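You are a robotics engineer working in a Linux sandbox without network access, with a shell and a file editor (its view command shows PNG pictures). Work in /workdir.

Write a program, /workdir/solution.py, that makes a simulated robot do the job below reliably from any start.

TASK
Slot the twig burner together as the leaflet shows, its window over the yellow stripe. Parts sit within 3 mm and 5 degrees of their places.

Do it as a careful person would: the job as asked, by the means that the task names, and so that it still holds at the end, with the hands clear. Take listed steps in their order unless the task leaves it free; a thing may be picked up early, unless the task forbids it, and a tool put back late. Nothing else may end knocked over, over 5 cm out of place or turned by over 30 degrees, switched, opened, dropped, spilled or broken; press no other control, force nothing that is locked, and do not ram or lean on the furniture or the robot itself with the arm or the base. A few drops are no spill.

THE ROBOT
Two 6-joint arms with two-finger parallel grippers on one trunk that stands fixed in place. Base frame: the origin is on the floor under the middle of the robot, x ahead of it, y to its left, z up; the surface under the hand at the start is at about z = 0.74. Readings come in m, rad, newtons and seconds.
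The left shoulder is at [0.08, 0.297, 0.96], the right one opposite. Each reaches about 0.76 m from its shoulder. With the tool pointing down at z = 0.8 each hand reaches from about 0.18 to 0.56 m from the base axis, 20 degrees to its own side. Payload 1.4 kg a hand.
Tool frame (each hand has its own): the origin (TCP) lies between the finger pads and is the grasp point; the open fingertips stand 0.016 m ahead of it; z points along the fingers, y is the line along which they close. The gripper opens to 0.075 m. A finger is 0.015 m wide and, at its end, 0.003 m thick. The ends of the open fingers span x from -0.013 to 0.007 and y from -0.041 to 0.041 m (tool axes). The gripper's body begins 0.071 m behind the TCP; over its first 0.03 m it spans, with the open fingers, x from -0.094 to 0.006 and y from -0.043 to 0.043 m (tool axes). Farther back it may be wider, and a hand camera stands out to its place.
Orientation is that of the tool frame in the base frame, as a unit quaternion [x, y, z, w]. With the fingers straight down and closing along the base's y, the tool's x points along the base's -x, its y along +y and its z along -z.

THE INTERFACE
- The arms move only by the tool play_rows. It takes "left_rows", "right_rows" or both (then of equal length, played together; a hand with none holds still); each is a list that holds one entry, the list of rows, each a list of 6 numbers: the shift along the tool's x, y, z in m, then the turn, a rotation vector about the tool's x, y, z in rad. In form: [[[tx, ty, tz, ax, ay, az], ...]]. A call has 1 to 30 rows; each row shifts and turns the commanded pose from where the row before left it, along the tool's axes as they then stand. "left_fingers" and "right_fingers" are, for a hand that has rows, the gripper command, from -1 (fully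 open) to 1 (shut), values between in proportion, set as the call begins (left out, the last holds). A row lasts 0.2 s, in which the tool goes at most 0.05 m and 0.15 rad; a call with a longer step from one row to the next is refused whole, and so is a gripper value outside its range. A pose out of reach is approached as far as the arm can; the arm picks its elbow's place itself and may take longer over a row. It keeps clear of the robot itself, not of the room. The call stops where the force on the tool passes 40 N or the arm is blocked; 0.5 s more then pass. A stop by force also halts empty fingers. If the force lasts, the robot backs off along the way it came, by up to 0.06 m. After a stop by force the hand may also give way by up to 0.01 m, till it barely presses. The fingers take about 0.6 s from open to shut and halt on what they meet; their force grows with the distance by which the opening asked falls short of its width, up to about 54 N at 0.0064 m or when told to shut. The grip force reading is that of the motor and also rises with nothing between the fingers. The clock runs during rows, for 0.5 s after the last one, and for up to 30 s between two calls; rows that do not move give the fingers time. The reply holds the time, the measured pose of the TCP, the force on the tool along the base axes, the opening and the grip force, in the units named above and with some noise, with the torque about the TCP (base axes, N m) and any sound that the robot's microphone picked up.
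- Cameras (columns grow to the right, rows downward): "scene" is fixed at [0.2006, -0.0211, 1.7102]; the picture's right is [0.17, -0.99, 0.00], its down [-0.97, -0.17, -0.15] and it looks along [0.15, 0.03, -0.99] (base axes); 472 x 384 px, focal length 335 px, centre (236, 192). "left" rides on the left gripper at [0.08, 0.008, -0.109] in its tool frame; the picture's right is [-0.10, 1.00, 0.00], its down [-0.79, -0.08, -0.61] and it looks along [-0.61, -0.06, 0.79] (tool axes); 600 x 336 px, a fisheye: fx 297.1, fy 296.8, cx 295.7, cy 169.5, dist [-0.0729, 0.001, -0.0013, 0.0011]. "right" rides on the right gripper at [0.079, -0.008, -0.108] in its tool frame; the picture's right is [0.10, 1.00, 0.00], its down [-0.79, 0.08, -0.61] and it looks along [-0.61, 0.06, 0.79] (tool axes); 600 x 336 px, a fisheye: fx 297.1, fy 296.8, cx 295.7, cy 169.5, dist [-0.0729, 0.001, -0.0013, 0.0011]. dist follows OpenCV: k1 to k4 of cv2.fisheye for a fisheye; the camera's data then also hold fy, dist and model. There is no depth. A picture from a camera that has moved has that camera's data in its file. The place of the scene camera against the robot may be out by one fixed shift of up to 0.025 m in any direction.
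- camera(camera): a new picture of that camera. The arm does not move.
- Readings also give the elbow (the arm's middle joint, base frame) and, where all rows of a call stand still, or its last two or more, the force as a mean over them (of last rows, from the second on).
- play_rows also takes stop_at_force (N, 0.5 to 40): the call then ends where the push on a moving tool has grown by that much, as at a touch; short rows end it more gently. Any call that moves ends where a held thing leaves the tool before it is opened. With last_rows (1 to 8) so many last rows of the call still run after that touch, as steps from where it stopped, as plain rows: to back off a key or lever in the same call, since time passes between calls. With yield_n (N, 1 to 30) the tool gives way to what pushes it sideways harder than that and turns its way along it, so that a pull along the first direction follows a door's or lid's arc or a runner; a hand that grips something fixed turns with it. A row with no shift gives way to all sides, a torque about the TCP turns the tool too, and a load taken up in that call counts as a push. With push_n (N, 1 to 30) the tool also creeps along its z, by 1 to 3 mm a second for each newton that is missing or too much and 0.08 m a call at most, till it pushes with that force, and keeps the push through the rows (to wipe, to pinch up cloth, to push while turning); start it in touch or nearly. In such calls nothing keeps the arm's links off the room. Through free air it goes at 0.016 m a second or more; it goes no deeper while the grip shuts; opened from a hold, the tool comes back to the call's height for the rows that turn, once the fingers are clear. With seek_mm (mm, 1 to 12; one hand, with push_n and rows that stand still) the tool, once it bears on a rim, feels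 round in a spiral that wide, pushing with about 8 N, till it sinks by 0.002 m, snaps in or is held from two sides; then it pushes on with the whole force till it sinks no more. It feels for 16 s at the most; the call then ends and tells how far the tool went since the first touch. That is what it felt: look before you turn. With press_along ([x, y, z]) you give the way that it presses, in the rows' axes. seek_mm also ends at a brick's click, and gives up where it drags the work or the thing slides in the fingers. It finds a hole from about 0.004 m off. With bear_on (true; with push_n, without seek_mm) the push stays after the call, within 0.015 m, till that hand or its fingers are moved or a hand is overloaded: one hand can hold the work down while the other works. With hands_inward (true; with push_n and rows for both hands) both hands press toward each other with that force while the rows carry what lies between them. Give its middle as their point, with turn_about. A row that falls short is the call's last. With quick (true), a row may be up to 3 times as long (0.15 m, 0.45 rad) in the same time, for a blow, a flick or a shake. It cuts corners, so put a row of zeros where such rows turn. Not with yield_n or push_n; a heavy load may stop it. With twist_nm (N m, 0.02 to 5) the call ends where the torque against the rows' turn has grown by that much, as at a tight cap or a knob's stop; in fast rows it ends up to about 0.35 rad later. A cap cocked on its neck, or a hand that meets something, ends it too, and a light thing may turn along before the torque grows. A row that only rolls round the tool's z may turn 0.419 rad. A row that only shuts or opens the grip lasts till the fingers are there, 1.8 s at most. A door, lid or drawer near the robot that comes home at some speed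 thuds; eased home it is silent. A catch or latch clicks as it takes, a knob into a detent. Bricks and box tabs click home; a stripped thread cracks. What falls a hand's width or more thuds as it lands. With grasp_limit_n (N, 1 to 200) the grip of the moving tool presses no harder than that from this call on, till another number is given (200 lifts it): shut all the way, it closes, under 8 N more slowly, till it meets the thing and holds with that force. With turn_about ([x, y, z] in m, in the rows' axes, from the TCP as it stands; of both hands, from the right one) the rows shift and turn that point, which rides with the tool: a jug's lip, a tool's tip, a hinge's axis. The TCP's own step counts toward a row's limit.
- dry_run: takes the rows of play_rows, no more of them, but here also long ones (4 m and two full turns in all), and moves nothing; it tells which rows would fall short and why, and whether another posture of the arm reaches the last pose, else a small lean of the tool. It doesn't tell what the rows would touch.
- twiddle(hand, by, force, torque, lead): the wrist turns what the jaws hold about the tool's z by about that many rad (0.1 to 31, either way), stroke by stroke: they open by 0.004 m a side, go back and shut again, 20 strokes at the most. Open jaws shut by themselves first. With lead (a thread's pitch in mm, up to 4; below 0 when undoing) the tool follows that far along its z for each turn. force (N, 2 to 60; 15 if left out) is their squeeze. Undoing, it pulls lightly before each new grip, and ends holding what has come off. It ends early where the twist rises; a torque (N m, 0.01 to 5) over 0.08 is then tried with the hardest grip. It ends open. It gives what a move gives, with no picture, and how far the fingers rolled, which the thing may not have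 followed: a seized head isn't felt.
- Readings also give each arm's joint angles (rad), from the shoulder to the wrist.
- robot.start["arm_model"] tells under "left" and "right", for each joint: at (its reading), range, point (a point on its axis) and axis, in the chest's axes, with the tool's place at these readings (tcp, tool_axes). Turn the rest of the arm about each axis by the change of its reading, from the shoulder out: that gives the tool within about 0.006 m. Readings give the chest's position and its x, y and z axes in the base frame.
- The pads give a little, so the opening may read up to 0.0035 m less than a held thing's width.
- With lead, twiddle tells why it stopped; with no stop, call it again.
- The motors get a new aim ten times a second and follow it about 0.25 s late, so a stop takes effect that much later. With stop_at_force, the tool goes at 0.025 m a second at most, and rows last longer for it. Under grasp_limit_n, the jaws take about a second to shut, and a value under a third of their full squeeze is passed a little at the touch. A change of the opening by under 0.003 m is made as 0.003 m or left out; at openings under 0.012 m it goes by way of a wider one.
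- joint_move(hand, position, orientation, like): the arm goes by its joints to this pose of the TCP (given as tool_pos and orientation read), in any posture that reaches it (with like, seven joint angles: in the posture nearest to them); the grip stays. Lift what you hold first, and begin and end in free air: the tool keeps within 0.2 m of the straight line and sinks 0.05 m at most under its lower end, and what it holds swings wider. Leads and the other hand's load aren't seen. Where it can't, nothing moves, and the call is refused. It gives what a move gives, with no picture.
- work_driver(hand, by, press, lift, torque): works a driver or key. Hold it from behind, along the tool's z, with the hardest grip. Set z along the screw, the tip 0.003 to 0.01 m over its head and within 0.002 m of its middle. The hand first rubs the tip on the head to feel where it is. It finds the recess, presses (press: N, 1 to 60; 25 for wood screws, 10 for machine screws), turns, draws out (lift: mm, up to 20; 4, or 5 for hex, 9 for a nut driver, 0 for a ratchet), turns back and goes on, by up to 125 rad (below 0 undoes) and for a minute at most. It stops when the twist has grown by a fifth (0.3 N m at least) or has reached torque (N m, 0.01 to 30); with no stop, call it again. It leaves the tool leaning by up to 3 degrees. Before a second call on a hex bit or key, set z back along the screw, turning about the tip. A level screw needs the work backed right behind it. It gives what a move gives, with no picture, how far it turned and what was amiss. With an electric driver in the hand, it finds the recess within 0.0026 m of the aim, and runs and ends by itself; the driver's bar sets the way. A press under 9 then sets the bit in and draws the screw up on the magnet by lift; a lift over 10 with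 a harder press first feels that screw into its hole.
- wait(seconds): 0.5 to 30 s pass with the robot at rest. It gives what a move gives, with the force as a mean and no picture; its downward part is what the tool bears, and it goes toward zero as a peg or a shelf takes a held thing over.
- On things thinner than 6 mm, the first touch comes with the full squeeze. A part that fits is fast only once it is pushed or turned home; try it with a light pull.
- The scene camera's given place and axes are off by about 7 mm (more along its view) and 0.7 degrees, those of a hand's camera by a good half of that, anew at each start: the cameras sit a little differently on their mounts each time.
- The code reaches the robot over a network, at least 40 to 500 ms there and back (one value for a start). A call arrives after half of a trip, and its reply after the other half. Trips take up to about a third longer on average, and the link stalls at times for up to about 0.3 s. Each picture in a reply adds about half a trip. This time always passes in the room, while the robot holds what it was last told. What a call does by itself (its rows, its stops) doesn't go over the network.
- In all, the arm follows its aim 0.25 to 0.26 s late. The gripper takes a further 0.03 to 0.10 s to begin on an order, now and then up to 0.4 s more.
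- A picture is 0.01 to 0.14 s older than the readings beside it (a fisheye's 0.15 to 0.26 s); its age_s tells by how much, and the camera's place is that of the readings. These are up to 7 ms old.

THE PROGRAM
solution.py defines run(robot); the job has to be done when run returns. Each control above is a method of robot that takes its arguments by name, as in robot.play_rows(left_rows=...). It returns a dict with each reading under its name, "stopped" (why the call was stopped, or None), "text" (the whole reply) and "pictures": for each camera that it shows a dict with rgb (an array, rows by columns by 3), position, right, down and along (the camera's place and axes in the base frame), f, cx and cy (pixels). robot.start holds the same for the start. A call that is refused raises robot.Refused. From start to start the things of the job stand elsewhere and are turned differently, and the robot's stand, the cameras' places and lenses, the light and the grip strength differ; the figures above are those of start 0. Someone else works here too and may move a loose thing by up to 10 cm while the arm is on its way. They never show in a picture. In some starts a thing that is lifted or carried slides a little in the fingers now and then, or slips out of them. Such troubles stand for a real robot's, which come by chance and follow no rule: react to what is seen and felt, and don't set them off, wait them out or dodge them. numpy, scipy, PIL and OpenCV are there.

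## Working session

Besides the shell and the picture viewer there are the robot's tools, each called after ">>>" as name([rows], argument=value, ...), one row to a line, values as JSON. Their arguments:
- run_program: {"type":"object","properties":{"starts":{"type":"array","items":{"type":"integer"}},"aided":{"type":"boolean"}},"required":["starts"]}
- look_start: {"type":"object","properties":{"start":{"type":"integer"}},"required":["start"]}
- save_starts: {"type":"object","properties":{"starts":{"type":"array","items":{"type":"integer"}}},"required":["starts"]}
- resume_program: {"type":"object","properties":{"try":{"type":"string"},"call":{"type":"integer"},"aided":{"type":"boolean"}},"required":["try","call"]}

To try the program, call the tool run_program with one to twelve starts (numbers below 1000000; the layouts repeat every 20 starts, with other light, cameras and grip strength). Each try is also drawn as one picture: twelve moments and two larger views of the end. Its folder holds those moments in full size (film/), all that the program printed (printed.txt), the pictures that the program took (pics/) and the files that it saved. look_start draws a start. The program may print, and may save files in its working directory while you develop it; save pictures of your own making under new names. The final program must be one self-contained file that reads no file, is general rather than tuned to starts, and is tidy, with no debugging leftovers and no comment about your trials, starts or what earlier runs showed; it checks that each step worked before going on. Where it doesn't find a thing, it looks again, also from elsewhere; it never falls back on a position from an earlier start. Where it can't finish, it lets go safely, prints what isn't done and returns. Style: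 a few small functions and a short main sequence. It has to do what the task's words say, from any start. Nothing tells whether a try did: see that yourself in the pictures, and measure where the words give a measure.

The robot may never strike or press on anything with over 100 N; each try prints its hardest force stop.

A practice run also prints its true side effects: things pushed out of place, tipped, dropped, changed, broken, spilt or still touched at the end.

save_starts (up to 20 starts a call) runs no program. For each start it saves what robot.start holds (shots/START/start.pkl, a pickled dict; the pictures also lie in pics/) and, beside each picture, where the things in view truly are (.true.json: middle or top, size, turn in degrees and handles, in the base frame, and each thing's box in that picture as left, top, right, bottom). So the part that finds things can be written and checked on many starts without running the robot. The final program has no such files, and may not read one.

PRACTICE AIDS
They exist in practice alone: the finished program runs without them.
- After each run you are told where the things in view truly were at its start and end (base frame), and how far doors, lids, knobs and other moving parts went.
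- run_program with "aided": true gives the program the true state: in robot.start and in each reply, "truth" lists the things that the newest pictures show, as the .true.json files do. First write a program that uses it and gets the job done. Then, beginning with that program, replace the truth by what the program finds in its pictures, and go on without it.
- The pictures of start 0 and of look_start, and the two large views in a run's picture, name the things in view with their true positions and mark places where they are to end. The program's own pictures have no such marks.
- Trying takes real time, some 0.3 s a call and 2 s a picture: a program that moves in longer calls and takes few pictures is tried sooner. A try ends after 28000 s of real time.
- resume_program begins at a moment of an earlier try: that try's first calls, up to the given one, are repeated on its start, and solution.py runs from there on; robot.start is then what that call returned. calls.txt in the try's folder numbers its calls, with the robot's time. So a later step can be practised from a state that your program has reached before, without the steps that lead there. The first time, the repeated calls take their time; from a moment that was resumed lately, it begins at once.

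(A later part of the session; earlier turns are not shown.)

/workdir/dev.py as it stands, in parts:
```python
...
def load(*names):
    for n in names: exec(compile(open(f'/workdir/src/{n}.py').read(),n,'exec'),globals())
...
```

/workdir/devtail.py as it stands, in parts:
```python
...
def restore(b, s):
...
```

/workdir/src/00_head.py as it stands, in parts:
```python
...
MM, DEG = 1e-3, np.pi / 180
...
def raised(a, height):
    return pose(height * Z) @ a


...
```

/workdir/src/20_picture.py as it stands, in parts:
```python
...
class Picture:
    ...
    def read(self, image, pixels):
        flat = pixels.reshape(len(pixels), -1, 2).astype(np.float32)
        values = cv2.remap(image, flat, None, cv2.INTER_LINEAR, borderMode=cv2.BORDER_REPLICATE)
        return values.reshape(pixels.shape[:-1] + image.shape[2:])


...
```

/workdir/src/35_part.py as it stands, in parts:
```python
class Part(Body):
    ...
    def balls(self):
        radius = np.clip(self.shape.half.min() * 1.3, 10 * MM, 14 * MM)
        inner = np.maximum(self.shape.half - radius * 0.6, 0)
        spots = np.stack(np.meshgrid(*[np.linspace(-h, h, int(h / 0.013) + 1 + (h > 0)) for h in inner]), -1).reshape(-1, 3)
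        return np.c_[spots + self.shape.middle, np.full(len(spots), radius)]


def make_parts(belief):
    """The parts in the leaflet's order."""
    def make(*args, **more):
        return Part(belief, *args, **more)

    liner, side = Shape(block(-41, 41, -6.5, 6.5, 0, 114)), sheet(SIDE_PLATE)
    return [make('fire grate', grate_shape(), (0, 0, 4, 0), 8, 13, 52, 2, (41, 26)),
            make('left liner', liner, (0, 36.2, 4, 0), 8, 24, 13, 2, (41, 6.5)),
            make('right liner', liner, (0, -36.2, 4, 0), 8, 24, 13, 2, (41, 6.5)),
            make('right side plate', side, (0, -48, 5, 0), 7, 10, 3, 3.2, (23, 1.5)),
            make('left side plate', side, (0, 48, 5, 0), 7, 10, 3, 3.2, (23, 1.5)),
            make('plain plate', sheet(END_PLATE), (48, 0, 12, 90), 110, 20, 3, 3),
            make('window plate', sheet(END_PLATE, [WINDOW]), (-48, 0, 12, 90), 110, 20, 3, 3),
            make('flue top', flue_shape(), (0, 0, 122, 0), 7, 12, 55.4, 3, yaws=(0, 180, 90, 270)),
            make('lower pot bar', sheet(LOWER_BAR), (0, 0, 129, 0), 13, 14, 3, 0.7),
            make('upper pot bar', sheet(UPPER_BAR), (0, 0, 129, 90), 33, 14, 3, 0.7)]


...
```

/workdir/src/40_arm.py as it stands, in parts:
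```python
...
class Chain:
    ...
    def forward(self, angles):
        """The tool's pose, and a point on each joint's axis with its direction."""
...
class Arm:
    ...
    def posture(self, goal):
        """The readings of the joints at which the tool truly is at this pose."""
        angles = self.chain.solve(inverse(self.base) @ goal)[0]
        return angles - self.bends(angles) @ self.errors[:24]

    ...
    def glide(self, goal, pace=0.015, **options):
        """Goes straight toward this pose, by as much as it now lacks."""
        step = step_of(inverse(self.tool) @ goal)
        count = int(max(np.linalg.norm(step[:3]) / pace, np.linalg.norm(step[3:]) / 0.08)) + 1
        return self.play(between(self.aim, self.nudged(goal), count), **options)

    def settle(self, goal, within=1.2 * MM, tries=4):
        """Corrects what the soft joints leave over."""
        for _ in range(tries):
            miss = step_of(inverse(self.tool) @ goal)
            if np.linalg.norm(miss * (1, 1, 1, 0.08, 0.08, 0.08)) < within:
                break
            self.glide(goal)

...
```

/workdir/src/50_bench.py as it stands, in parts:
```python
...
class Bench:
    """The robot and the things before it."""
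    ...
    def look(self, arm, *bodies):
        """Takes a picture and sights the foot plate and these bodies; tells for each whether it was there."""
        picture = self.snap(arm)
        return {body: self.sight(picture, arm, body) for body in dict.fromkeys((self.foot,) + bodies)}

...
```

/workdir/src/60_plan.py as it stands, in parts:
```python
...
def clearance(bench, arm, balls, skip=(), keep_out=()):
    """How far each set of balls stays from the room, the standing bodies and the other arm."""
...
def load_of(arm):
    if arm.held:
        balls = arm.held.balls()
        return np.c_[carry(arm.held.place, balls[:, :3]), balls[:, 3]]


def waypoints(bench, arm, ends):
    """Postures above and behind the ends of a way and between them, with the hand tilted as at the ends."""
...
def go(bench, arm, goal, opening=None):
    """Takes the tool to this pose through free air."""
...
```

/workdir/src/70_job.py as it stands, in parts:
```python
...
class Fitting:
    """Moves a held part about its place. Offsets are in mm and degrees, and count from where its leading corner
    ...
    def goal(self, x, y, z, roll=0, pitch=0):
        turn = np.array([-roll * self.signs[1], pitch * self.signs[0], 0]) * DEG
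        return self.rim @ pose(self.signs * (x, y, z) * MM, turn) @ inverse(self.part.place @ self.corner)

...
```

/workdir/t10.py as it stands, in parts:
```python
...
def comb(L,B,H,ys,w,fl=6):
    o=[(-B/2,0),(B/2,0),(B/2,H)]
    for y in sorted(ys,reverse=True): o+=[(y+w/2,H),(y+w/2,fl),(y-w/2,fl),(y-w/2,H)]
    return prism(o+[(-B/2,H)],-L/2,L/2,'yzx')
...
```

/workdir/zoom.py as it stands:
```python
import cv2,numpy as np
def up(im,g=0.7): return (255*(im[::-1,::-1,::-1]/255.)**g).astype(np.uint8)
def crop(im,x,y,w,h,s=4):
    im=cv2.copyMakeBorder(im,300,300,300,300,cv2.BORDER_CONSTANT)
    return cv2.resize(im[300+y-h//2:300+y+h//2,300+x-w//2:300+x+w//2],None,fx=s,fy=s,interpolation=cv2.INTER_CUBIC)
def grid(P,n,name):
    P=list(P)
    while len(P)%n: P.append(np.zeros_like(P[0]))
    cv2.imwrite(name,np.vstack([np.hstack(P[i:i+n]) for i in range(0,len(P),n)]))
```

```bash
cd /workdir && cat src/60_plan.py src/70_job.py
```

```text
# ---------------------------------------------------------------- planning

ROOM = [((0.5, 0, TABLE - 0.5), (1, 1, 0.5)),          # the table
        ((-0.1, 0, 0.826), (0.262, 0.45, 0.028)),      # the deck that carries the arms
        ((0, 0, 1), (0.07, 0.07, 1))]                  # the mast


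def clearance(bench, arm, balls, skip=(), keep_out=()):
    """How far each set of balls stays from the room, the standing bodies and the other arm."""
    boxes = [(pose(middle), half) for middle, half in ROOM] + bench.fixtures
    boxes += [(body.pose @ pose(body.shape.middle), body.shape.half) for body in bench.bodies
              if body.holder is not arm and body not in skip]
    gap = np.full(balls.shape[:-1], 1.)
    for place, half in boxes:
        out = np.abs(carry(inverse(place), balls[..., :3])) - half
        gap = np.minimum(gap, np.linalg.norm(np.maximum(out, 0), axis=-1) + np.minimum(out.max(-1), 0))
    other = bench.other(arm)
    for ball in [] if other in skip else np.vstack([other.balls(other.angles, other.opening), *keep_out]):
        gap = np.minimum(gap, np.linalg.norm(balls[..., :3] - ball[:3], axis=-1) - ball[3])
    return (gap - balls[..., 3]).min(-1)


def load_of(arm):
    if arm.held:
        balls = arm.held.balls()
        return np.c_[carry(arm.held.place, balls[:, :3]), balls[:, 3]]


def waypoints(bench, arm, ends):
    """Postures above and behind the ends of a way and between them, with the hand tilted as at the ends."""
    tools = arm.chain.forward(ends)[0]
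    middles = [pose((tools[0, :3, 3] + tools[1, :3, 3]) / 2, tool[:3, :3]) for tool in tools]
    vias = []
    for tool in list(tools) + middles:
        back = unit((arm.chain.points[0] - tool[:3, 3]) * (1, 1, 0))
        vias += [pose(up * Z + away * back) @ tool for up in (0.025, 0.05, 0.09, 0.13, 0.18) for away in (0, 0.05, 0.11)]
    for _ in range(40):
        point = bench.rng.uniform((0.22, -0.35, 0.9), (0.5, 0.35, 1.06))
        vias.append(pose(point, tools[bench.rng.integers(2), :3, :3]))
    angles, room = arm.chain.solve(vias)
    return angles[room > 0.08]


def route(bench, arm, goal, opening):
    """The postures of a short free way to this posture, or None."""
    def gaps(angles):
        return clearance(bench, arm, arm.balls(angles, opening, load_of(arm)))

    ends = np.array([arm.angles, goal])
    spots, tight = arm.chain.forward(ends)[0][:, :3, 3], gaps(ends)
    for margin in (0.022, 0.012):
        vias = waypoints(bench, arm, ends)
        nodes = np.vstack([ends, vias[gaps(vias) > margin]])
        length = np.linalg.norm((nodes[:, None] - nodes) * (4, 4, 3, 2, 1.5, 1), axis=2) + 0.3
        free = set()
        while True:
            before = dijkstra(length, indices=0, return_predecessors=True)[1]
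            if before[1] < 0:
                break
            way = [1]
            while way[0]:
                way.insert(0, before[way[0]])
            for a, b in set(zip(way, way[1:])) - free:
                angles = np.linspace(nodes[a], nodes[b], int(length[a, b] * 8) + 3)
                gone = np.linalg.norm(arm.chain.forward(angles)[0][:, None, :3, 3] - spots, axis=2)
                if np.any(gaps(angles) < np.minimum(margin, (tight - 0.002 + 0.15 * gone).min(1))):
                    length[a, b] = length[b, a] = 0
                    break
                free.add((a, b))
            else:
                return nodes[way[1:]]


def go(bench, arm, goal, opening=None):
    """Takes the tool to this pose through free air."""
    way = route(bench, arm, arm.posture(goal), max(arm.opening, opening or 0))
    if way is None:
        raise Trouble(f'no free way for the {arm.side} hand')
    if not arm.travel(way, pace=0.025 if arm.held else 0.04, rest=2, opening=opening):
        raise Trouble(f'the {arm.side} arm was stopped on its way')


def park(bench, arm):
    side = np.sign(arm.chain.points[0, 1])
    goal = pointing((0.29, 0.41 * side, 1), 15 * side, 10)
    if np.linalg.norm(arm.tool[:3, 3] - goal[:3, 3]) > 0.04:
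        go(bench, arm, goal)


def watch(bench, arm, bodies, focus, keep_out=()):
    """Takes the arm's camera to where it sees these bodies best round a point."""
    tools = []
    for yaw in range(-165, 181, 15):
        for pitch in range(0, 61, 12):
            for distance, tilt in ((0.16, 18), (0.2, 12), (0.2, 24), (0.25, 18), (0.25, 30), (0.32, 24)):
                spot = arm.mount[:3, 3] + distance * np.array([-np.sin(tilt * DEG), 0, np.cos(tilt * DEG)])
                tools.append(pointing(focus, yaw, pitch) @ pose(-spot))
    tools = np.array(tools)
    angles, room = arm.chain.solve(tools)
    tools, angles = tools[room > 0.12], angles[room > 0.12]
    free = clearance(bench, arm, arm.balls(angles, 0.075), keep_out=keep_out) > 0.02
    tools = bench.rng.permutation(tools[free])[:70]
    for tool in sorted(tools, key=lambda tool: bench.blur(arm, tool, bodies, focus))[:8]:
        if route(bench, arm, arm.posture(tool), 0.075) is not None:
            return go(bench, arm, tool, 0.075)
    raise Trouble(f'no place from which the {arm.side} camera can watch')


def grips(bench, part, seat):
    """The ways to take a part and set it on this seat, the best first: arm, tool in the part's frame, seat."""
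    found = []
    options = [(yaw, flip, pitch) for yaw in part.yaws for flip in (0, 180) for pitch in range(-10, 56, 5)]
    holds = np.array([part.grip(yaw, pitch) for yaw, _, pitch in options])
    seats = np.array([seat @ pose(turn=flip * DEG * Z) for _, flip, _ in options])
    lift = part.comb.shape.half[2] * 2 + 0.005 if part.comb else 0.03
    tools = np.stack([part.pose @ holds, raised(part.pose @ holds, lift), seats @ holds,
                      raised(seats @ holds, part.entry + 0.012)], 1)
    for arm in bench.arms:
        angles, room = arm.chain.solve(tools.reshape(-1, 4, 4))
        body = np.delete(arm.balls(angles, 0.04), np.arange(9, 9 + 2 * len(FINGER_BALLS)), 1)
        gap = clearance(bench, arm, body, [part, bench.other(arm)]).reshape(-1, 4).min(1)
        room = room.reshape(-1, 4).min(1)
        for (yaw, _, pitch), hold, place, r, g in zip(options, holds, seats, room, gap):
            if r > 0.04 and g > 0.004:
                cost = abs(pitch - 15) / 30 + 6 * max(0.25 - r, 0) + 60 * max(0.02 - g, 0) + 0.5 * (yaw % 180 > 0)
                found.append((cost, arm, hold, place, (yaw, pitch, round(r, 2), round(g, 3))))
    return [way[1:] for way in sorted(found, key=lambda way: way[0])]


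# ---------------------------------------------------------------- the job

def survey(bench):
    for arm in bench.arms:
        bench.sight(bench.lenses[arm], arm, arm)
        park(bench, arm)
    for arm in bench.arms:
        side = np.sign(arm.chain.points[0, 1])
        for point, yaw, pitch in (((0.36, 0.2, 0.99), 0, 0), ((0.36, 0.12, 0.99), -40, 10)):
            go(bench, arm, pointing(np.multiply(point, (1, side, 1)), yaw * side, pitch))
            bench.look(arm, arm, *bench.combs, *bench.parts)
        park(bench, arm)


def pick(bench, part):
    ways = grips(bench, part, bench.foot.pose @ part.seat)
    if not ways:
        raise Trouble(f'no grip for the {part.name}')
    arm, hold, seat, info = ways[0]
    print(part.name, arm.side, info)
    park(bench, bench.other(arm))
    around = (part.comb, part) if part.comb else (part,)
    watch(bench, arm, [part], carry(part.pose, part.height * Z))
    bench.look(arm, *around)
    opening = min(part.span + (0.02 if part.comb else 0.024), 0.075)
    go(bench, arm, raised(part.pose @ hold, part.hold + 0.03), opening)
    bench.look(arm, *around)
    arm.glide(raised(part.pose @ hold, part.hold + 0.006))
    arm.settle(raised(part.pose @ hold, part.hold + 0.006))
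    arm.glide(part.pose @ hold)
    arm.settle(part.pose @ hold)
    bench.look(arm, *around)
    arm.settle(part.pose @ hold)
    arm.grip(0)
    note('gripped', arm, part)
    part.hand_to(arm)
    arm.held = part
    part.seat = inverse(bench.foot.pose) @ seat
    part.loosen(doubt(1.5, 1.5), part.height * Z)
    arm.glide(raised(arm.tool, 0.04), rest=2)
    bench.look(arm, part)
    note('lifted', arm, part)
    return arm


class Fitting:
    """Moves a held part about its place. Offsets are in mm and degrees, and count from where its leading corner
    is level with the rim; x and y point to the two walls that this corner is to find."""

    def __init__(self, bench, part):
        self.bench, self.part, self.arm = bench, part, part.holder
        outward = part.seat[:3, 1] @ (part.seat[:3, 3] if part.comb else self.arm.chain.points[0] - bench.foot.pose[:3, 3])
        self.signs = np.array([np.sign(inverse(part.place)[0, 0]), np.sign(outward) or 1, 1])
        self.corner = pose(part.corner * self.signs)

    @property
    def rim(self):
        return raised(self.bench.foot.pose @ self.part.seat, self.part.entry) @ self.corner

    @property
    def offset(self):
        return (inverse(self.rim) @ self.part.pose @ self.corner)[:3, 3] * self.signs / MM

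    def goal(self, x, y, z, roll=0, pitch=0):
        turn = np.array([-roll * self.signs[1], pitch * self.signs[0], 0]) * DEG
        return self.rim @ pose(self.signs * (x, y, z) * MM, turn) @ inverse(self.part.place @ self.corner)

    def hover(self, *offsets):
        """Comes down to these offsets in free air, and notes how far the aim then lies from the tool."""
        goal = self.goal(*offsets)
        self.arm.glide(raised(goal, 7 * MM))
        self.arm.settle(raised(goal, 5 * MM), 1.5 * MM, 2)
        self.arm.glide(goal, pace=3 * MM)
        self.lag = self.arm.aim @ inverse(self.arm.tool)

    def aim(self, x, y, z, roll=0, pitch=0, bear_x=0, bear_y=0):
        """The aim for these offsets. To bear sideways, the wrist is told to swing the corner so much farther."""
        rim, wrist = self.rim, self.arm.chain.forward(self.arm.angles)[1][4]
        swing = np.cross(rim[:3, :3] @ (self.signs * (bear_x, bear_y, 0) * MM), Z) / (wrist[2] - rim[2, 3])
        return pose(wrist, swing) @ pose(-wrist) @ self.lag @ self.goal(x, y, z, roll, pitch)

    def push(self, *stops, pace=2.5 * MM):
        """Aims at these offsets in turn; the soft joints yield to what the part meets."""
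        aims = [self.arm.aim]
        for stop in stops:
            aim = self.aim(*stop)
            step = step_of(inverse(aims[-1]) @ aim)
            aims += between(aims[-1], aim, int(max(np.linalg.norm(step[:3]) / pace, np.linalg.norm(step[3:]) / 0.02)) + 1)
        self.arm.play(aims[1:])
        say('    ', np.array(stops[-1]), self.offset)
        return self.offset

    def corner_first(self, roll=5, pitch=4):
        """Sets one corner into the pocket, draws it to the two walls and then rights the part."""
        home = -self.part.entry / MM - 9
        self.arm.glide(self.goal(-3, 2, 11, roll, pitch), pace=8 * MM)
        self.hover(-3, -3, 3, roll, pitch)
        landed = self.push((-3, -3, -3.5, roll, pitch))[2]
        if landed > 3:
            return
        for bear in range(6, 31, 6):
            _, across, height = self.push((-3, -3, -3.5 - bear / 15, roll, pitch, 0, bear), pace=1.2 * MM)
            if across > 5:
                return
            if height < min(landed - 0.9, 0.3) or height < -2.5:
                break
        if self.push((-3, 0, -6, roll, pitch, 0, 8), (-3, 0, -9, roll, pitch, 0, 2))[2] > -1:
            return
        self.push((0, 0, -8, roll, pitch, 14, 2), (0, 0, -9, 0, pitch, 14, 2), (0, 0, -12, 0, -0.5, 10), (0, 0, home))

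    def straight(self):
        home = -self.part.entry / MM - 9
        self.hover(0, 0, 3)
        for z in np.linspace(3, home, int(-home / 9) + 2)[1:]:
            if self.push((0, 0, z))[2] > z + 12:
                break

    def stand_upright(self):
        """Brings the top of a seated plate over its slot, where it stays standing when let go."""
        for _ in range(5):
            top = (inverse(self.rim) @ self.part.pose @ self.corner @ pose(self.part.height * Z))[1, 3] * self.signs[1] + 0.7 * MM
            say('     top', top / MM)
            if abs(top) < 0.7 * MM:
                break
            self.arm.play([pose(-top * self.signs[1] * self.rim[:3, 1]) @ self.arm.aim])


def fit(bench, arm, part):
    other, fitting = bench.other(arm), Fitting(bench, part)
    go(bench, arm, fitting.goal(0, 0, 25))
    bench.look(arm, part)
    tools = [fitting.goal(0, 0, z) for z in (-part.entry / MM, -part.entry / MM / 2, 50)] + [fitting.goal(0, 0, 0, 6, 5)]
    below = [arm.balls(arm.posture(tool), 0.03, load_of(arm)) for tool in tools]
    watch(bench, other, [part, bench.foot], fitting.rim[:3, 3], below)
    done = [body for body in bench.parts if body.done]
    bench.look(other, part, *done)
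    checkpoint(bench, 'fit ' + part.name)
    for attempt in range(6):
        fitting.corner_first() if part.corner.any() else fitting.straight()
        part.loosen(doubt(0.7, 1), part.height * Z)
        if fitting.offset[2] > 3 - part.entry / MM:
            arm.glide(raised(arm.tool, (12 - fitting.offset[2]) * MM), pace=8 * MM)
        bench.look(arm, part)
        bench.look(other, part)
        note('tried', arm, part)
        if fitting.offset[2] < 2 - part.entry / MM:
            break
    else:
        raise Trouble(f'the {part.name} does not go in')
    checkpoint(bench, 'release ' + part.name)
    if 'side' in part.name:
        fitting.stand_upright()
    arm.grip(min(part.span + 0.012, 0.075))
    arm.held = None
    part.put(part.seat, doubt(0.5, (3 if part.span < 0.01 else 0.5, 0.4, 0.4)), bench.foot)
    arm.glide(raised(arm.tool, 0.045))
    bench.look(other, part)
    bench.look(arm, part)
    note('left', arm, part)
    part.done = True
    park(bench, other)


def run(robot):
    bench = Bench(robot)
    find(bench)
    survey(bench)
    for part in bench.parts:
        checkpoint(bench, 'pick ' + part.name)
        fit(bench, pick(bench, part), part)
```

```bash
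cd /workdir && cat build.py res.py devtail.py show.py lg; cat dev.py | head -150
```

```text
"""build.py [final] | [resume TRY MARK script]"""
import sys,glob,pickle,base64,zlib,numpy as np
src=''.join(open(f).read() for f in sorted(glob.glob('/workdir/src/[0-8]*.py')))
if sys.argv[1:2]!=['final']:
    extra='RESUME = None\n'
    if sys.argv[1:2]==['resume']:
        d=pickle.load(open(glob.glob(f'/workdir/runs/{sys.argv[2]}*/dev.pkl')[0],'rb'))
        name,call,state=[m for m in d['marks'] if m[0]==sys.argv[3]][-1]
        for p in d['start']['pictures'].values(): p['rgb']=np.zeros_like(p['rgb'])
        extra='RESUME = %r\nMARK = %r\n'%(base64.b64encode(zlib.compress(pickle.dumps(dict(start=d['start'],state=state,call=call)))).decode(),name)+open(sys.argv[4]).read()
        print('call',call)
    elif sys.argv[1:2]==['with']: extra+=open(sys.argv[2]).read()
    src+='\n'+extra+open('/workdir/devtail.py').read()
open('/workdir/solution.py','w').write(src); compile(src,'s','exec')
def RESUME_RUN(robot):
    b = Bench(robot); what, name = MARK.split(' ', 1)
    parts = b.parts[[p.name for p in b.parts].index(name):]
    if what == 'fit': p = parts.pop(0); fit(b, p.holder, p)
    for part in parts:
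        checkpoint(b, 'pick ' + part.name)
        fit(b, pick(b, part), part)


# ================================================================ development only
import pickle, time, traceback, base64, zlib
np.set_printoptions(precision=1, suppress=True, linewidth=220)
DEV = dict(calls=0, pics=0, looks=[], marks=[], bench=None, log=open('log.txt', 'w'), truth={})
def say(*a): print(*a, file=DEV['log'], flush=True)
def snapshot(b):
    def keep(o): return {k: (v.copy() if isinstance(v, np.ndarray) else v) for k, v in vars(o).items() if isinstance(v, (np.ndarray, float, int, bool, str)) or v is None}
    A = [dict(keep(a), chain=keep(a.chain), reply={k: v for k, v in a.reply.items() if k not in ('pictures', 'truth', 'arm_model')}, held=a.held and a.held.name) for a in b.arms]
    B = [dict(keep(o), holder=o.holder and o.holder.side) for o in [b.foot] + b.combs + b.parts]
    return dict(arms=A, bodies=B, cover=b.belief.cover.copy(), fixtures=list(b.fixtures), extra=keep(b))
def restore(b, s):
    bodies = [b.foot] + b.combs + b.parts
    for a, d in zip(b.arms, s['arms']):
        d = dict(d); vars(a.chain).update(d.pop('chain')); held = d.pop('held')
        vars(a).update({k: (v.copy() if isinstance(v, np.ndarray) else v) for k, v in d.items()}); a.held = next((o for o in bodies if o.name == held), None); a.shape = hand_shape(a.opening / MM)
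    for o, d in zip(bodies, s['bodies']):
        vars(o).update({k: v for k, v in d.items() if k in ('place', 'done') or k in KEEP}); o.holder = next((a for a in b.arms if a.side == d['holder']), None)
        if 'seat' in d and d['seat'][:2, 0] @ o.seat[:2, 0] < 0: o.seat = o.seat @ pose(turn=np.pi * Z)
    b.belief.cover = s['cover'].copy(); b.fixtures = s['fixtures']; vars(b).update(s['extra'])
KEEP = ('fitted',)
def checkpoint(b, name):
    DEV['marks'].append((name, DEV['calls'], snapshot(b))); say('== mark', name, 'call', DEV['calls'])
def note(tag, arm, part):
    b = DEV['bench']; e = step_of(inverse(b.foot.pose @ part.seat) @ part.pose)
    sd = np.sqrt(np.diag(b.belief.spread(adjoint(inverse(part.pose)) @ (part.slopes() - b.foot.slopes()))))
    g = step_of(pose(part.height * Z) @ inverse(pose(part.height * Z))) if not part.holder else None
    say('  >', tag, 'off', e[:3] / MM, e[3:] / DEG, 'sd', sd[:3] / MM, sd[3:] / DEG, 'F', np.array(arm.reply.get(arm.side + '_mean force', arm.reply[arm.side + '_contact_force'])), 'w', arm.opening, 'lag', (arm.read - arm.aim)[:3, 3] / MM,
        'tcp in part', (inverse(part.pose) @ arm.tool)[:3, 3] / MM, 'call', DEV['calls'])
class Spy:
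    def __init__(s, robot): s.robot = robot; s.start = robot.start; s.Refused = robot.Refused
    def __getattr__(s, name):
        def call(**kw):
            r = getattr(s.robot, name)(**kw); DEV['calls'] += 1
            for x in r.get('truth') or []: DEV['truth'].setdefault(x['name'], {})[DEV['calls']] = DEV['truth'].get(x['name'], {}).get(DEV['calls'], []) + [x]
            if name == 'camera': DEV['pics'] += 1
            odd = [l for l in r['text'].split('\n') if not l.startswith(('left_', 'right_', 'time_s', 'chest', 'truth')) and 'joints allow' not in l]
            if name != 'camera' and (r['stopped'] or any(odd)): say('  !', DEV['calls'], name, r['stopped'], ' '.join(odd)[:400])
            return r
        return call
_snap, _sight = Bench.snap, Bench.sight
def snap(b, arm):
    p = _snap(b, arm); DEV['looks'].append(dict(call=DEV['calls'], side=arm.side, state=snapshot(b), data=p.data, seen=[]))
    say(''); print('look', len(DEV['looks']) - 1, arm.side[0], end=' ', file=DEV['log'])
    return p
def sight(b, picture, arm, body, *a, **k):
    b.last = None; before = inverse(arm.camera()[0]) @ (arm.tool if body is arm else body.pose)
    r = _sight(b, picture, arm, body, *a, **k); e = b.last
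    d = step_of(inverse(before) @ inverse(arm.camera()[0]) @ (arm.tool if body is arm else body.pose))
    name = getattr(body, 'name', 'fingers')
    if e is not None:
        print(f"| {name} {'ok' if r else 'NO'} n{len(e.index)} q{e.quality:.2f} d{np.linalg.norm(d[:3]) / MM:.1f}/{np.linalg.norm(d[3:]) / DEG:.1f}", end=' ', file=DEV['log'])
        if DEV['looks']: DEV['looks'][-1]['seen'].append((name, r, e.pixel + e.across * (e.slope @ e.step)[:, None], e.along, e.share.sum(1)))
    return r
Bench.snap, Bench.sight = snap, sight
_say = say
def say(*a): _say('\n' + a[0], *a[1:]) if a[0] and DEV.get('open') else _say(*a); DEV['open'] = not a[0]
_init = Bench.__init__
def init(b, robot):
    if RESUME:
        s = pickle.loads(zlib.decompress(base64.b64decode(RESUME))); robot.start = s['start']; DEV['calls'] = s['call']
    _init(b, robot); DEV['bench'] = b
    if RESUME: restore(b, s['state'])
Bench.__init__ = init
def aided_find(b):
    for arm in b.arms: park(b, arm)
    T = {}
    for x in b.robot.start['truth'] + b.robot.camera(camera='scene')['truth']: T[x['name']] = x
    def W(x): return pose(np.r_[np.array(x['centre'][:2]) + b.rng.normal(size=2) * .004, TABLE], (x['yaw'] + 90 + b.rng.normal() * 2) * DEG * Z)
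    for o in [b.foot] + b.combs + [p for p in b.parts if not p.comb]: o.put(W(T['burner foot plate' if o is b.foot else o.name]), doubt((6, 6, .2), (.1, .1, 3)))
    for p in b.parts:
        if p.comb: p.put(p.slot, doubt((1.5, .4, .3), (.7, .2, .3)), p.comb)
    b.fixtures = [(W(T['leaflet']) @ pose((0.03, 0, .13)), (.065, .21, .135))]
if 'find' not in globals(): find = aided_find; Bench.fixtures = []
_run = run
def run(robot):
    spy = Spy(robot); t = time.process_time()
    try: (RESUME_RUN if RESUME else _run)(spy)
    except Exception: say('\n'.join(l for l in traceback.format_exc().split('\n') if 'File' in l or 'Error' in l or 'Trouble:' in l)); print(traceback.format_exc().split('\n')[-2])
    start = {k: v for k, v in spy.start.items() if k != 'truth'}
    pickle.dump(dict(start=start, looks=DEV['looks'], marks=DEV['marks'], truth=DEV['truth']), open('dev.pkl', 'wb'))
    print('calls', DEV['calls'], 'pics', DEV['pics'], 'cpu', round(time.process_time() - t))
"""show.py TRY looks... : overlays"""
import sys,glob,pickle,cv2,numpy as np
from zoom import grid
d=pickle.load(open(glob.glob(f'/workdir/runs/{sys.argv[1]}*/dev.pkl')[0],'rb')); out=[]
opt=dict(a.split('=') for a in sys.argv[2:] if '=' in a); s=float(opt.get('s',1.5)); raw='raw' in opt
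for i in [int(a) for a in sys.argv[2:] if '=' not in a]:
    L=d['looks'][i]; im=(255*(L['data']['rgb'][:,:,::-1]/255.)**float(opt.get('g',.7))).astype(np.uint8); im=cv2.resize(im,None,fx=s,fy=s,interpolation=cv2.INTER_CUBIC); c=None
    for name,r,px,al,sh in L['seen']:
        if opt.get('at','?') in name: c=px.mean(0)
        for p,a,w in zip(px,al,sh):
            if not raw: cv2.line(im,tuple(int(v) for v in ((p-.4*a+.5)*s-.5)*16),tuple(int(v) for v in ((p+.4*a+.5)*s-.5)*16),((0,255,0) if r else (0,255,255)) if w>.4 else (0,0,255),1,cv2.LINE_AA,4)
    if 'at' in opt:
        c=(300,168) if c is None else c; w,h=int(opt.get('w',800)),int(opt.get('h',640)); im=cv2.copyMakeBorder(im,h,h,w,w,0); x,y=int(c[0]*s+w/2),int(c[1]*s+h/2); im=im[y:y+h,x:x+w]
    im=np.ascontiguousarray(im[::-1,::-1]) if 'dist' in L['data'] else im; cv2.putText(im,str(i),(5,22),0,.7,(255,0,255),2); out.append(im)
grid(out,int(opt.get('n',2)),'/workdir/view/a.png')
#!/bin/bash
grep -v '^look' runs/$1*/log.txt | grep . | sed 's/  */ /g; s/\[ /\[/g; s/ sd \[[^]]*\] \[[^]]*\]//' | cut -c1-${2:-200}
import pickle,sys,glob,os,time,json
def load(*names):
    for n in names: exec(compile(open(f'/workdir/src/{n}.py').read(),n,'exec'),globals())
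load(*[os.path.basename(f)[:-3] for f in sorted(glob.glob('/workdir/src/[0-8]*.py'))])
from zoom import *
np.set_printoptions(linewidth=200,precision=2,suppress=True)
def pic_of(r): return Picture(list(r['pictures'].values())[0])
def draw(pic,items,s=3,box=None,g=0.7,flip=True):
    """items: list of (Edges,color)"""
    im=(255*(pic.rgb[:,:,::-1]/255.)**g).astype(np.uint8)
    im=cv2.resize(im,None,fx=s,fy=s,interpolation=cv2.INTER_CUBIC)
    for e,col in items:
        for k,(p,a) in enumerate(zip(e.pixel,e.along)):
            c=col if not hasattr(e,'share') or e.share[k].sum()>0.4 else (0,0,255)
            A=((p-0.4*a+0.5)*s-0.5)*16;B=((p+0.4*a+0.5)*s-0.5)*16
            cv2.line(im,tuple(int(v) for v in A),tuple(int(v) for v in B),c,1,cv2.LINE_AA,4)
    if box is not None:
        x,y,w,h=box; im=cv2.copyMakeBorder(im,300*s,300*s,300*s,300*s,0); x=int(x-w/2+300)*s;y=int(y-h/2+300)*s
        im=im[y:y+h*s,x:x+w*s]
    return np.ascontiguousarray(im[::-1,::-1]) if flip and 'dist' in pic.data else im
rng=np.random.default_rng(0)
def fit_one(pic,shape,place,sig=(8e-3,0.04),others=(),n=3,cov=None):
    spread=np.diag([sig[0]**2]*3+[sig[1]**2]*3)
    A=adjoint(inverse(place))
    cam=np.diag([(sig[0]*0.7)**2]*3+[(sig[1]*.5)**2]*3)
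    spread=spread*0.5+A@cam@A.T if cov is None else cov
    for k in range(n):
        e=Edges(pic,shape,place,[(shape,place)]+list(others))
        if len(e.index)<8: return place,None
        e.match(spread,rng); place=stepped(place,e.step)
        if k==0: lead=e.lead
        spread=np.linalg.inv(e.firm/60+np.linalg.inv(spread))
    e.lead=lead
    return place,e
def shape_fit(make,par,free,obs,it=4):
    """obs: list of [pic,place,others]; refines shape parameters and places"""
    for _ in range(it):
        S=make(par);D=[]
        for f in free:
            S2=make({**par,f:par[f]+0.01}); 
            D.append(((S2.a[S.edge]*(1-S.share[:,None])+S2.b[S.edge]*S.share[:,None])-S.point)/0.01)
        H=np.eye(len(free))/4**2;b=np.zeros(len(free));res=[]
        for o in obs:
            o[1],e=fit_one(o[0],S,o[1],(1e-3,0.005),o[2],2)
            if e is None: continue
            e.search(4,5); miss,near=e.weights(e.step,1.2 if _<it-2 else 0.7); sh=near/(near.sum(1,keepdims=True)+0.15)
            w=sh.sum(1); r=(sh*miss).sum(1)/(w+1e-9)
            Jp=np.stack([np.sum(d[e.index]*e.slope[:,:3],1) for d in D],1); Jc=e.slope
            Hc=np.linalg.inv(Jc.T*w@Jc+np.diag([1e4]*3+[400]*3)); X_=Jp.T*w@Jc
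            H+=Jp.T*w@Jp-X_@Hc@X_.T; b+=Jp.T@(w*r)-X_@Hc@(Jc.T@(w*r)); res.append(np.sqrt((w*r*r).sum()/w.sum()))
        d=np.linalg.solve(H,b)
        for f,x in zip(free,d): par[f]+=x
    sd=np.sqrt(np.diag(np.linalg.inv(H)))
    print(' '.join(f'{f}={par[f]:.2f}({s:.2f})' for f,s in zip(free,sd)),'rms',np.mean(res).round(2))
    return par
def ray(pic,uv):
    d=pic.data; m=(np.array(uv,float)-(d['cx'],d['cy']))/(d['f'],d.get('fy',d['f'])); r=np.linalg.norm(m)
    if 'dist' not in d: return unit(np.r_[m,1])
    t=r
    for _ in range(20): t=r/np.polyval(np.r_[d['dist'][::-1],1],t*t)
    return np.r_[m/r*np.sin(t),np.cos(t)]
def hit(pic,C,uv,n,c):
    v=C[:3,:3]@ray(pic,uv); o=C[:3,3]; return o+v*(c-o@n)/(v@n)
def tool_of(r,side): return pose(r[side+'_tool_pos'],Rotation.from_quat(r[side+'_orientation']).as_matrix())
```

```bash
cd /workdir && ls view runs pics | head -120; ./lg 021 | tail -30; cat fs.py rect.py t12.py t16.py
```

```text
pics:

runs:
002_start0
003_start0
004_start0
005_start0
005_start25
005_start8
006_start8
007_start0
007_start8
008_start4
009_start4
010_start4
011_start4
012_start4
013_start4
014_start4
015_start4
016_start4
017_start4
018_start4
019_start4
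020_start4
021_start4

view:
a.png
all0.png
all1.png
b.png
c.png
c0.png
c1.png
c2.png
leaf.png
leaf2.png
r.png
t.png
z0.png
z1.png
 [-3. -3. -4.3 5. 4. 0. 12. ] [-3.4 -1. -1.6]
 [-3. -3. -4.7 5. 4. 0. 18. ] [-3. 1.7 -5.2]
 [-3 0 -9 5 4 0 2] [-4.9 0.1 -5.2]
 [0. 0. -17.] [-0.3 0.8 -7.8]
 > tried off [1. -0.1 0. ] [0.5 0.3 -0.2] F [0.3 -0.2 1.2] w 0.0126 lag [-2.8 -1.3 -0.6] tcp in part [-1.1 -0.2 107. ] call 81
== mark release left liner call 81
 > left off [0.3 -0.1 -0.3] [0.1 0.3 -0.2] F [-0.6 -0.5 0.2] w 0.0246 lag [-0.5 -0.7 -4.5] tcp in part [0.7 -0.8 147.8] call 85
== mark pick right liner call 86
 > gripped off [68. -150.3 1.4] [0.1 0.1 20.5] F [-0.2 -0. 0.5] w 0.0126 lag [1.2 1.8 2.2] tcp in part [1. -0.5 108.5] call 102
 > lifted off [60.2 -152.9 29.6] [-0. 1.2 20.8] F [-0.1 -0.1 -3.4] w 0.0126 lag [-3.3 -0.3 -8.6] tcp in part [1. -0.5 110.1] call 104
== mark fit right liner call 108
 [-3. -3. -3.5 5. 4. ] [-5.2 -4.8 -1.4]
 [-3. -3. -3.9 5. 4. 0. 6. ] [-5.8 -4. -1.5]
 [-3. -3. -4.3 5. 4. 0. 12. ] [-5.9 -2.4 -1.9]
 [-3. -3. -4.7 5. 4. 0. 18. ] [-5.6 1.7 -2. ]
 [-3. -3. -5.1 5. 4. 0. 24. ] [-5.6 2.2 -2.3]
 [-3. -3. -5.5 5. 4. 0. 30. ] [-6.1 2.7 -2.3]
 [-3 0 -9 5 4 0 2] [-4.5 -0.9 -6.4]
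 [0. 0. -17.] [-1.2 -0.3 -9. ]
 > tried off [0.7 -0.1 -0.7] [-0.7 -0.3 -0.4] F [0.5 -0.8 3.4] w 0.0126 lag [-5.4 -3. 3. ] tcp in part [1.7 -0.1 109.4] call 123
== mark release right liner call 123
 > left off [0.1 -0. -0.2] [-0.1 0.1 -0.2] F [-0.2 -0.1 -0.5] w 0.0246 lag [-0.3 0.3 -3.9] tcp in part [4.5 4.7 146.5] call 127
== mark pick right side plate call 128
 > gripped off [71.2 270.3 0.8] [-0.1 0.1 -0.2] F [0.5 -0.1 0.7] w 0.0025 lag [-0.3 0.1 1.8] tcp in part [-0.4 0. 129.1] call 140
 > lifted off [60.4 272. 25.7] [0.4 2.7 -0.3] F [0.2 0.2 -3.6] w 0.0025 lag [-5.9 -0.9 -12.7] tcp in part [-0.7 0.1 128.7] call 142
 File "solution.py", line 1105, in run
 File "solution.py", line 1024, in run
 File "solution.py", line 984, in fit
 File "solution.py", line 803, in go
<run_path>.Trouble: no free way for the left hand
from dev import *
def poses(st):
    A={a['side']:a for a in st['arms']}
    return {b['name']:(A[b['holder']]['tool']@b['place'] if b['holder'] else b['place']) for b in st['bodies'] if b['place'] is not None},A
def observations(run,name,looks):
    d=pickle.load(open(glob.glob(f'/workdir/runs/{run}*/dev.pkl')[0],'rb')); B=Belief(); parts=make_parts(B)
    S={p.name:p.shape for p in parts+make_combs(B,parts)}; S['foot plate']=foot_shape(); obs=[]
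    for i in looks:
        L=d['looks'][i]; P,A=poses(L['state']); a=A[L['side']]; back=inverse(stepped(a['tool']@a['mount'],a['errors'][30:]))
        others=[(S[n],back@p) for n,p in P.items() if n!=name]+[(hand_shape(x['opening']/MM),back@x['tool']) for x in A.values()]
        pic=Picture(L['data']); pl,e=fit_one(pic,S[name],back@P[name],(2e-3,.015),others)
        obs.append([pic,pl,others])
    return obs
"""rect.py TRY name looks... [s=7] [plane=xz] [w=0] : the picture in the plane of a body, with its outline"""
from dev import *
d=pickle.load(open(glob.glob(f'/workdir/runs/{sys.argv[1]}*/dev.pkl')[0],'rb')); name=sys.argv[2]
opt=dict(a.split('=') for a in sys.argv[3:] if '=' in a); s=float(opt.get('s',7)); out=[]
B=Belief(); parts=make_parts(B); shape={p.name:p.shape for p in parts}[name]
def poses(st):
    A={a['side']:a for a in st['arms']}
    return {b['name']:(A[b['holder']]['tool']@b['place'] if b['holder'] else b['place']) for b in st['bodies'] if b['place'] is not None},A
for i in [int(a) for a in sys.argv[3:] if '=' not in a]:
    L=d['looks'][i]; P,A=poses(L['state']); a=A[L['side']]; cam=stepped(a['tool']@a['mount'],a['errors'][30:]); pic=Picture(L['data'])
    pl,e=fit_one(pic,shape,inverse(cam)@P[name],(2e-3,.015)); print(i,e.quality)
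    w=float(opt.get('w',1.5))*np.sign(inverse(pl)[1,3]); H=shape.half/MM
    x0,x1,z0,z1=[float(v) for v in opt['box'].split(',')] if 'box' in opt else (-H[0]-6,H[0]+6,-8,2*H[2]+6)
    u,v=np.meshgrid(np.arange(x0,x1,1/s),np.arange(z1,z0,-1/s))
    px=pic.project(carry(pl,np.stack([u,u*0+w,v],-1)*MM)).astype(np.float32)
    im=cv2.remap((255*(pic.rgb[:,:,::-1]/255.)**float(opt.get('g',.7))).astype(np.uint8),px,None,cv2.INTER_CUBIC)
    for a_,b_ in zip(shape.a/MM,shape.b/MM):
        if abs(a_[1]-w)<.1 and abs(b_[1]-w)<.1 and (a_[0]>0 or b_[0]>0) and 'raw' not in opt: cv2.line(im,(int((a_[0]-x0)*s),int((z1-a_[2])*s)),(int((b_[0]-x0)*s),int((z1-b_[2])*s)),(0,255,0),1)
    for x in range(-70,71,5):
        for z in range(-10,135,5): cv2.circle(im,(int((x-x0)*s),int((z1-z)*s)),2 if x%10==0==z%10 else 1,(0,0,255) if x==0 or z==0 else (255,0,255),-1)
    out.append(im)
grid(out,int(opt.get('n',2)),'/workdir/view/a.png')
from dev import *
from t7 import things
def fake(i):
    class R: start=pickle.load(open(f'shots/{i}/start.pkl','rb'))
    b=Bench(R); T=things(i)
    def W(x,dy): return pose((*x['centre'][:2],x['foot_top_z'][0]),(x['yaw']+dy)*DEG*Z)
    d=doubt(1,1)
    b.foot.put(W(T['burner foot plate'][0],90),d)
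    for c in b.combs: c.put(W(T[c.name][0],90),d)
    for p in b.parts:
        if p.comb: p.put(p.slot,d,p.comb)
        else: p.put(W(T[p.name][0],90),d)
    L=T['leaflet'][0]; b.fixtures=[(W(L,90)@pose((0.03,0,.13)),(.065,.21,.135))]
    for a in b.arms:
        s=np.sign(a.chain.points[0,1]); a.angles=a.posture(pointing((0.29,0.41*s,1),15*s,10)); a.arrive(a.chain.forward(a.angles)[0])
    return b
if __name__=='__main__':
  for i in range(20):
    try: b=fake(i)
    except KeyError as e: print(i,'missing',e); continue
    out=[];t=time.time()
    for p in b.parts:
        g=grips(b,p,b.foot.pose@p.seat)
        out.append(f'{g[0][0].side[0]}{g[0][3][1]}({g[0][3][2]:.2f},{g[0][3][3]*1e3:.0f})' if g else 'NONE')
        p.put(p.seat,doubt(1,1),b.foot)
    print(i,*out,round(time.time()-t,1))
from fs import *
obs=observations('017','right side plate',[5])+observations('017','left side plate',[17,19,21,23,25,27,29,31,33])
def make(p): return sheet([(p['a'],0),(p['b'],p['c']),(p['b'],p['d']),(p['w'],p['d']),(p['w'],p['h']),(48+p['m'],p['h']),(48+p['s'],p['k']),(48+p['s'],p['e']),(48-p['s'],p['e']),(48-p['s'],p['k']),(48-p['m'],p['h']),(p['t'],p['h']),(p['t'],p['u']),(p['v'],124)])
par=dict(a=22.5,b=25,c=3.5,d=7.5,w=62,h=117.4,m=3.9,s=1.9,k=111.5,e=62.5,t=18,u=120,v=16.5)
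shape_fit(make,par,list('abcdhmsketuv'),obs,5)
```

View /workdir/start0/pics/000_scene.png

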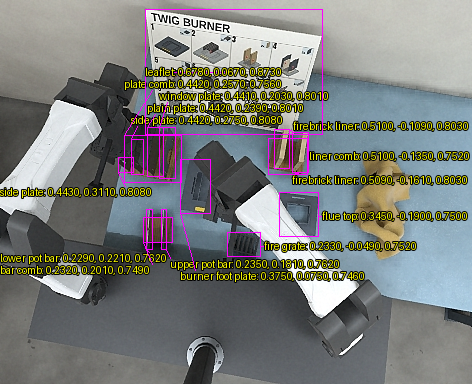

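```bash
cd /workdir && python3 - <<'E'
import re
p='src/70_job.py'; s=open(p).read()
s=s.replace("""    arm.glide(raised(arm.tool, 0.04), rest=2)
    bench.look(arm, part)
""","""    clear = raised(arm.tool, 0.012 + (2 * part.comb.shape.half[2] if part.comb else 0.02))
    arm.glide(clear, rest=2)
    arm.settle(clear, 4 * MM, 2)
    bench.look(arm, part)
""")
s=s.replace("""    go(bench, arm, fitting.goal(0, 0, 25))
    bench.look(arm, part)
""","""    go(bench, arm, fitting.goal(0, 20 * (part.corner.any() and part.comb is not None), 25))
    bench.look(arm, part)
""")
s=s.replace("for z in (-part.entry / MM, -part.entry / MM / 2, 50)]","for z in (-part.entry / MM, -part.entry / MM / 2, 35)]")
open(p,'w').write(s)
p='src/35_part.py'; s=open(p).read()
s=s.replace("110, 20, 3, 3)","110, 16, 3, 3)")
open(p,'w').write(s)
E
python3 build.py resume 021 'pick right side plate' res.py
```

```text
call 128
```

>>> resume_program(try="021_start4", call=128, aided=false)

```text
start 4: the program ran to its end; ended at 250 s after 22 calls; force stops 0; side effects: camp side0 is still touched; picture: runs/022_start4/film.png
truly, at the start (base frame, m): side plate middle [0.446, 0.246, 0.808], turned 0.0 degrees; side plate middle [0.446, 0.21, 0.808], turned 0.0 degrees; plain plate middle [0.446, 0.174, 0.801], turned 0.0 degrees; window plate middle [0.446, 0.138, 0.801], turned 0.0 degrees; fire grate middle [0.416, -0.316, 0.752], turned -107.0 degrees; firebrick liner middle [0.424, -0.113, 0.803], turned -70.0 degrees; firebrick liner middle [0.442, -0.162, 0.803], turned -70.0 degrees; flue top middle [0.267, -0.144, 0.75], turned 152.0 degrees; lower pot bar middle [0.298, 0.229, 0.762], turned 2.0 degrees; upper pot bar middle [0.299, 0.189, 0.762],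 turned 2.0 degrees; liner comb middle [0.433, -0.137, 0.752], turned -70.0 degrees; burner foot plate middle [0.375, 0.025, 0.746], turned -90.0 degrees; leaflet middle [0.646, -0.034, 0.873], turned -96.0 degrees; bar comb middle [0.299, 0.209, 0.749], turned -88.0 degrees; plate comb middle [0.446, 0.192, 0.756], turned -90.0 degrees; blanket middle [0.419, -0.477, 0.763], its own corners [[0.283, -0.474, 0.741], [0.389, -0.522, 0.741], [0.487, -0.43, 0.745], [0.446, -0.562, 0.741]], 21% lying open
truly, at the end (base frame, m): side plate middle [0.444, 0.248, 0.852], turned 0.0 degrees; side plate middle [0.446, 0.21, 0.808], turned 0.0 degrees; plain plate middle [0.446, 0.174, 0.801], turned 0.0 degrees; window plate middle [0.446, 0.138, 0.801], turned 0.0 degrees; fire grate middle [0.375, 0.025, 0.756], turned -90.0 degrees; firebrick liner middle [0.375, 0.061, 0.801], turned -90.0 degrees; firebrick liner middle [0.375, -0.011, 0.801], turned -90.0 degrees; flue top middle [0.267, -0.144, 0.75], turned 152.0 degrees; lower pot bar middle [0.298, 0.229, 0.762], turned 2.0 degrees; upper pot bar middle [0.299, 0.189, 0.762], turned 2.0 degrees; plate comb middle [0.446, 0.192, 0.756], turned -90.0 degrees; bar comb middle [0.299, 0.209, 0.749], turned -88.0 degrees; blanket middle [0.419, -0.477, 0.763], its own corners [[0.283, -0.474, 0.741], [0.389, -0.522, 0.741], [0.487, -0.43, 0.745], [0.446, -0.562, 0.741]], 21% lying open; burner foot plate middle [0.375, 0.025, 0.746], turned -90.0 degrees; leaflet middle [0.646, -0.034, 0.873], turned -96.0 degrees; liner comb middle [0.433, -0.137, 0.752], turned -70.0 degrees
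right side plate left (0, 15, np.float64(0.51), np.float64(0.061))
<run_path>.Trouble: no free way for the left hand
calls 150 pics 4 cpu 4
```

```bash
cd /workdir && cat > st.py <<'E'
from dev import *
_t=open('/workdir/devtail.py').read(); exec(_t[_t.index('def restore'):_t.index('def checkpoint')])
def runof(run): return pickle.load(open(glob.glob(f'/workdir/runs/{run}*/dev.pkl')[0],'rb'))
def bench_at(run,look=-1,mark=None):
    d=runof(run)
    class R: start=d['start']
    b=Bench(R); restore(b,[m for m in d['marks'] if m[0]==mark][-1][2] if mark else d['looks'][look]['state']); return b
E
cat > t18.py <<'E'
from st import *
b=bench_at('022'); arm=b.arms[0]; part=arm.held; F=Fitting(b,part)
goal=arm.posture(F.goal(0,20,25)); print(arm.tool[:3,3],F.goal(0,20,25)[:3,3],F.signs)
ends=np.array([arm.angles,goal]); g=lambda a: clearance(b,arm,arm.balls(a,arm.opening,load_of(arm)))
print(g(ends)*1e3); v=waypoints(b,arm,ends); print(len(v)); print(np.c_[arm.chain.forward(v)[0][:,:3,3],g(v)][:30]*1e3)
print(part.balls()*1e3)
E
python3 t18.py | head -60
```

```text
[0.44 0.25 0.92] [ 0.37 -0.04  0.91] [-1. -1.  1.]
[13.14 15.43]
60
[[ 442.38  247.65  942.32   26.03]
 [ 392.85  254.45  942.32   32.86]
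 [ 333.4   262.6   942.32   37.84]
 [ 442.38  247.65  967.32   26.11]
 [ 392.85  254.45  967.32   32.94]
 [ 333.4   262.6   967.32   41.14]
 [ 442.38  247.65 1007.32   29.25]
 [ 392.85  254.45 1007.32   35.58]
 [ 333.4   262.6  1007.32   43.35]
 [ 392.85  254.45 1047.32   59.91]
 [ 333.4   262.6  1047.32   65.11]
 [ 370.84  -40.09  930.16   15.47]
 [ 337.11   -3.18  930.16  -11.54]
 [ 296.63   41.1   930.16    5.86]
 [ 370.84  -40.09  955.16   15.51]
 [ 337.11   -3.18  955.16  -11.57]
 [ 296.63   41.1   955.16    5.88]
 [ 337.11   -3.18  995.16    5.47]
 [ 296.63   41.1   995.16   12.04]
 [ 296.63   41.1  1035.16   47.46]
 [ 406.61  103.78  936.24   24.59]
 [ 363.1   128.42  936.24    1.45]
 [ 310.89  157.98  936.24    9.08]
 [ 406.61  103.78  961.24   24.66]
 [ 363.1   128.42  961.24    1.61]
 [ 310.89  157.98  961.24    9.06]
 [ 406.61  103.78 1001.24   30.77]
 [ 363.1   128.42 1001.24   16.12]
 [ 310.89  157.98 1001.24   20.09]
 [ 363.1   128.42 1041.24   54.47]]
[[-56.    0.    6.   10. ]
 [-56.    0.   28.4  10. ]
 [-56.    0.   50.8  10. ]
 [-56.    0.   73.2  10. ]
 [-56.    0.   95.6  10. ]
 [-56.    0.  118.   10. ]
 [-33.6   0.    6.   10. ]
 [-33.6   0.   28.4  10. ]
 [-33.6   0.   50.8  10. ]
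 [-33.6   0.   73.2  10. ]
 [-33.6   0.   95.6  10. ]
 [-33.6   0.  118.   10. ]
 [-11.2   0.    6.   10. ]
 [-11.2   0.   28.4  10. ]
 [-11.2   0.   50.8  10. ]
 [-11.2   0.   73.2  10. ]
 [-11.2   0.   95.6  10. ]
 [-11.2   0.  118.   10. ]
 [ 11.2   0.    6.   10. ]
 [ 11.2   0.   28.4  10. ]
 [ 11.2   0.   50.8  10. ]
 [ 11.2   0.   73.2  10. ]
 [ 11.2   0.   95.6  10. ]
 [ 11.2   0.  118.   10. ]
 [ 33.6   0.    6.   10. ]
 [ 33.6   0.   28.4  10. ]
 [ 33.6   0.   50.8  10. ]
```

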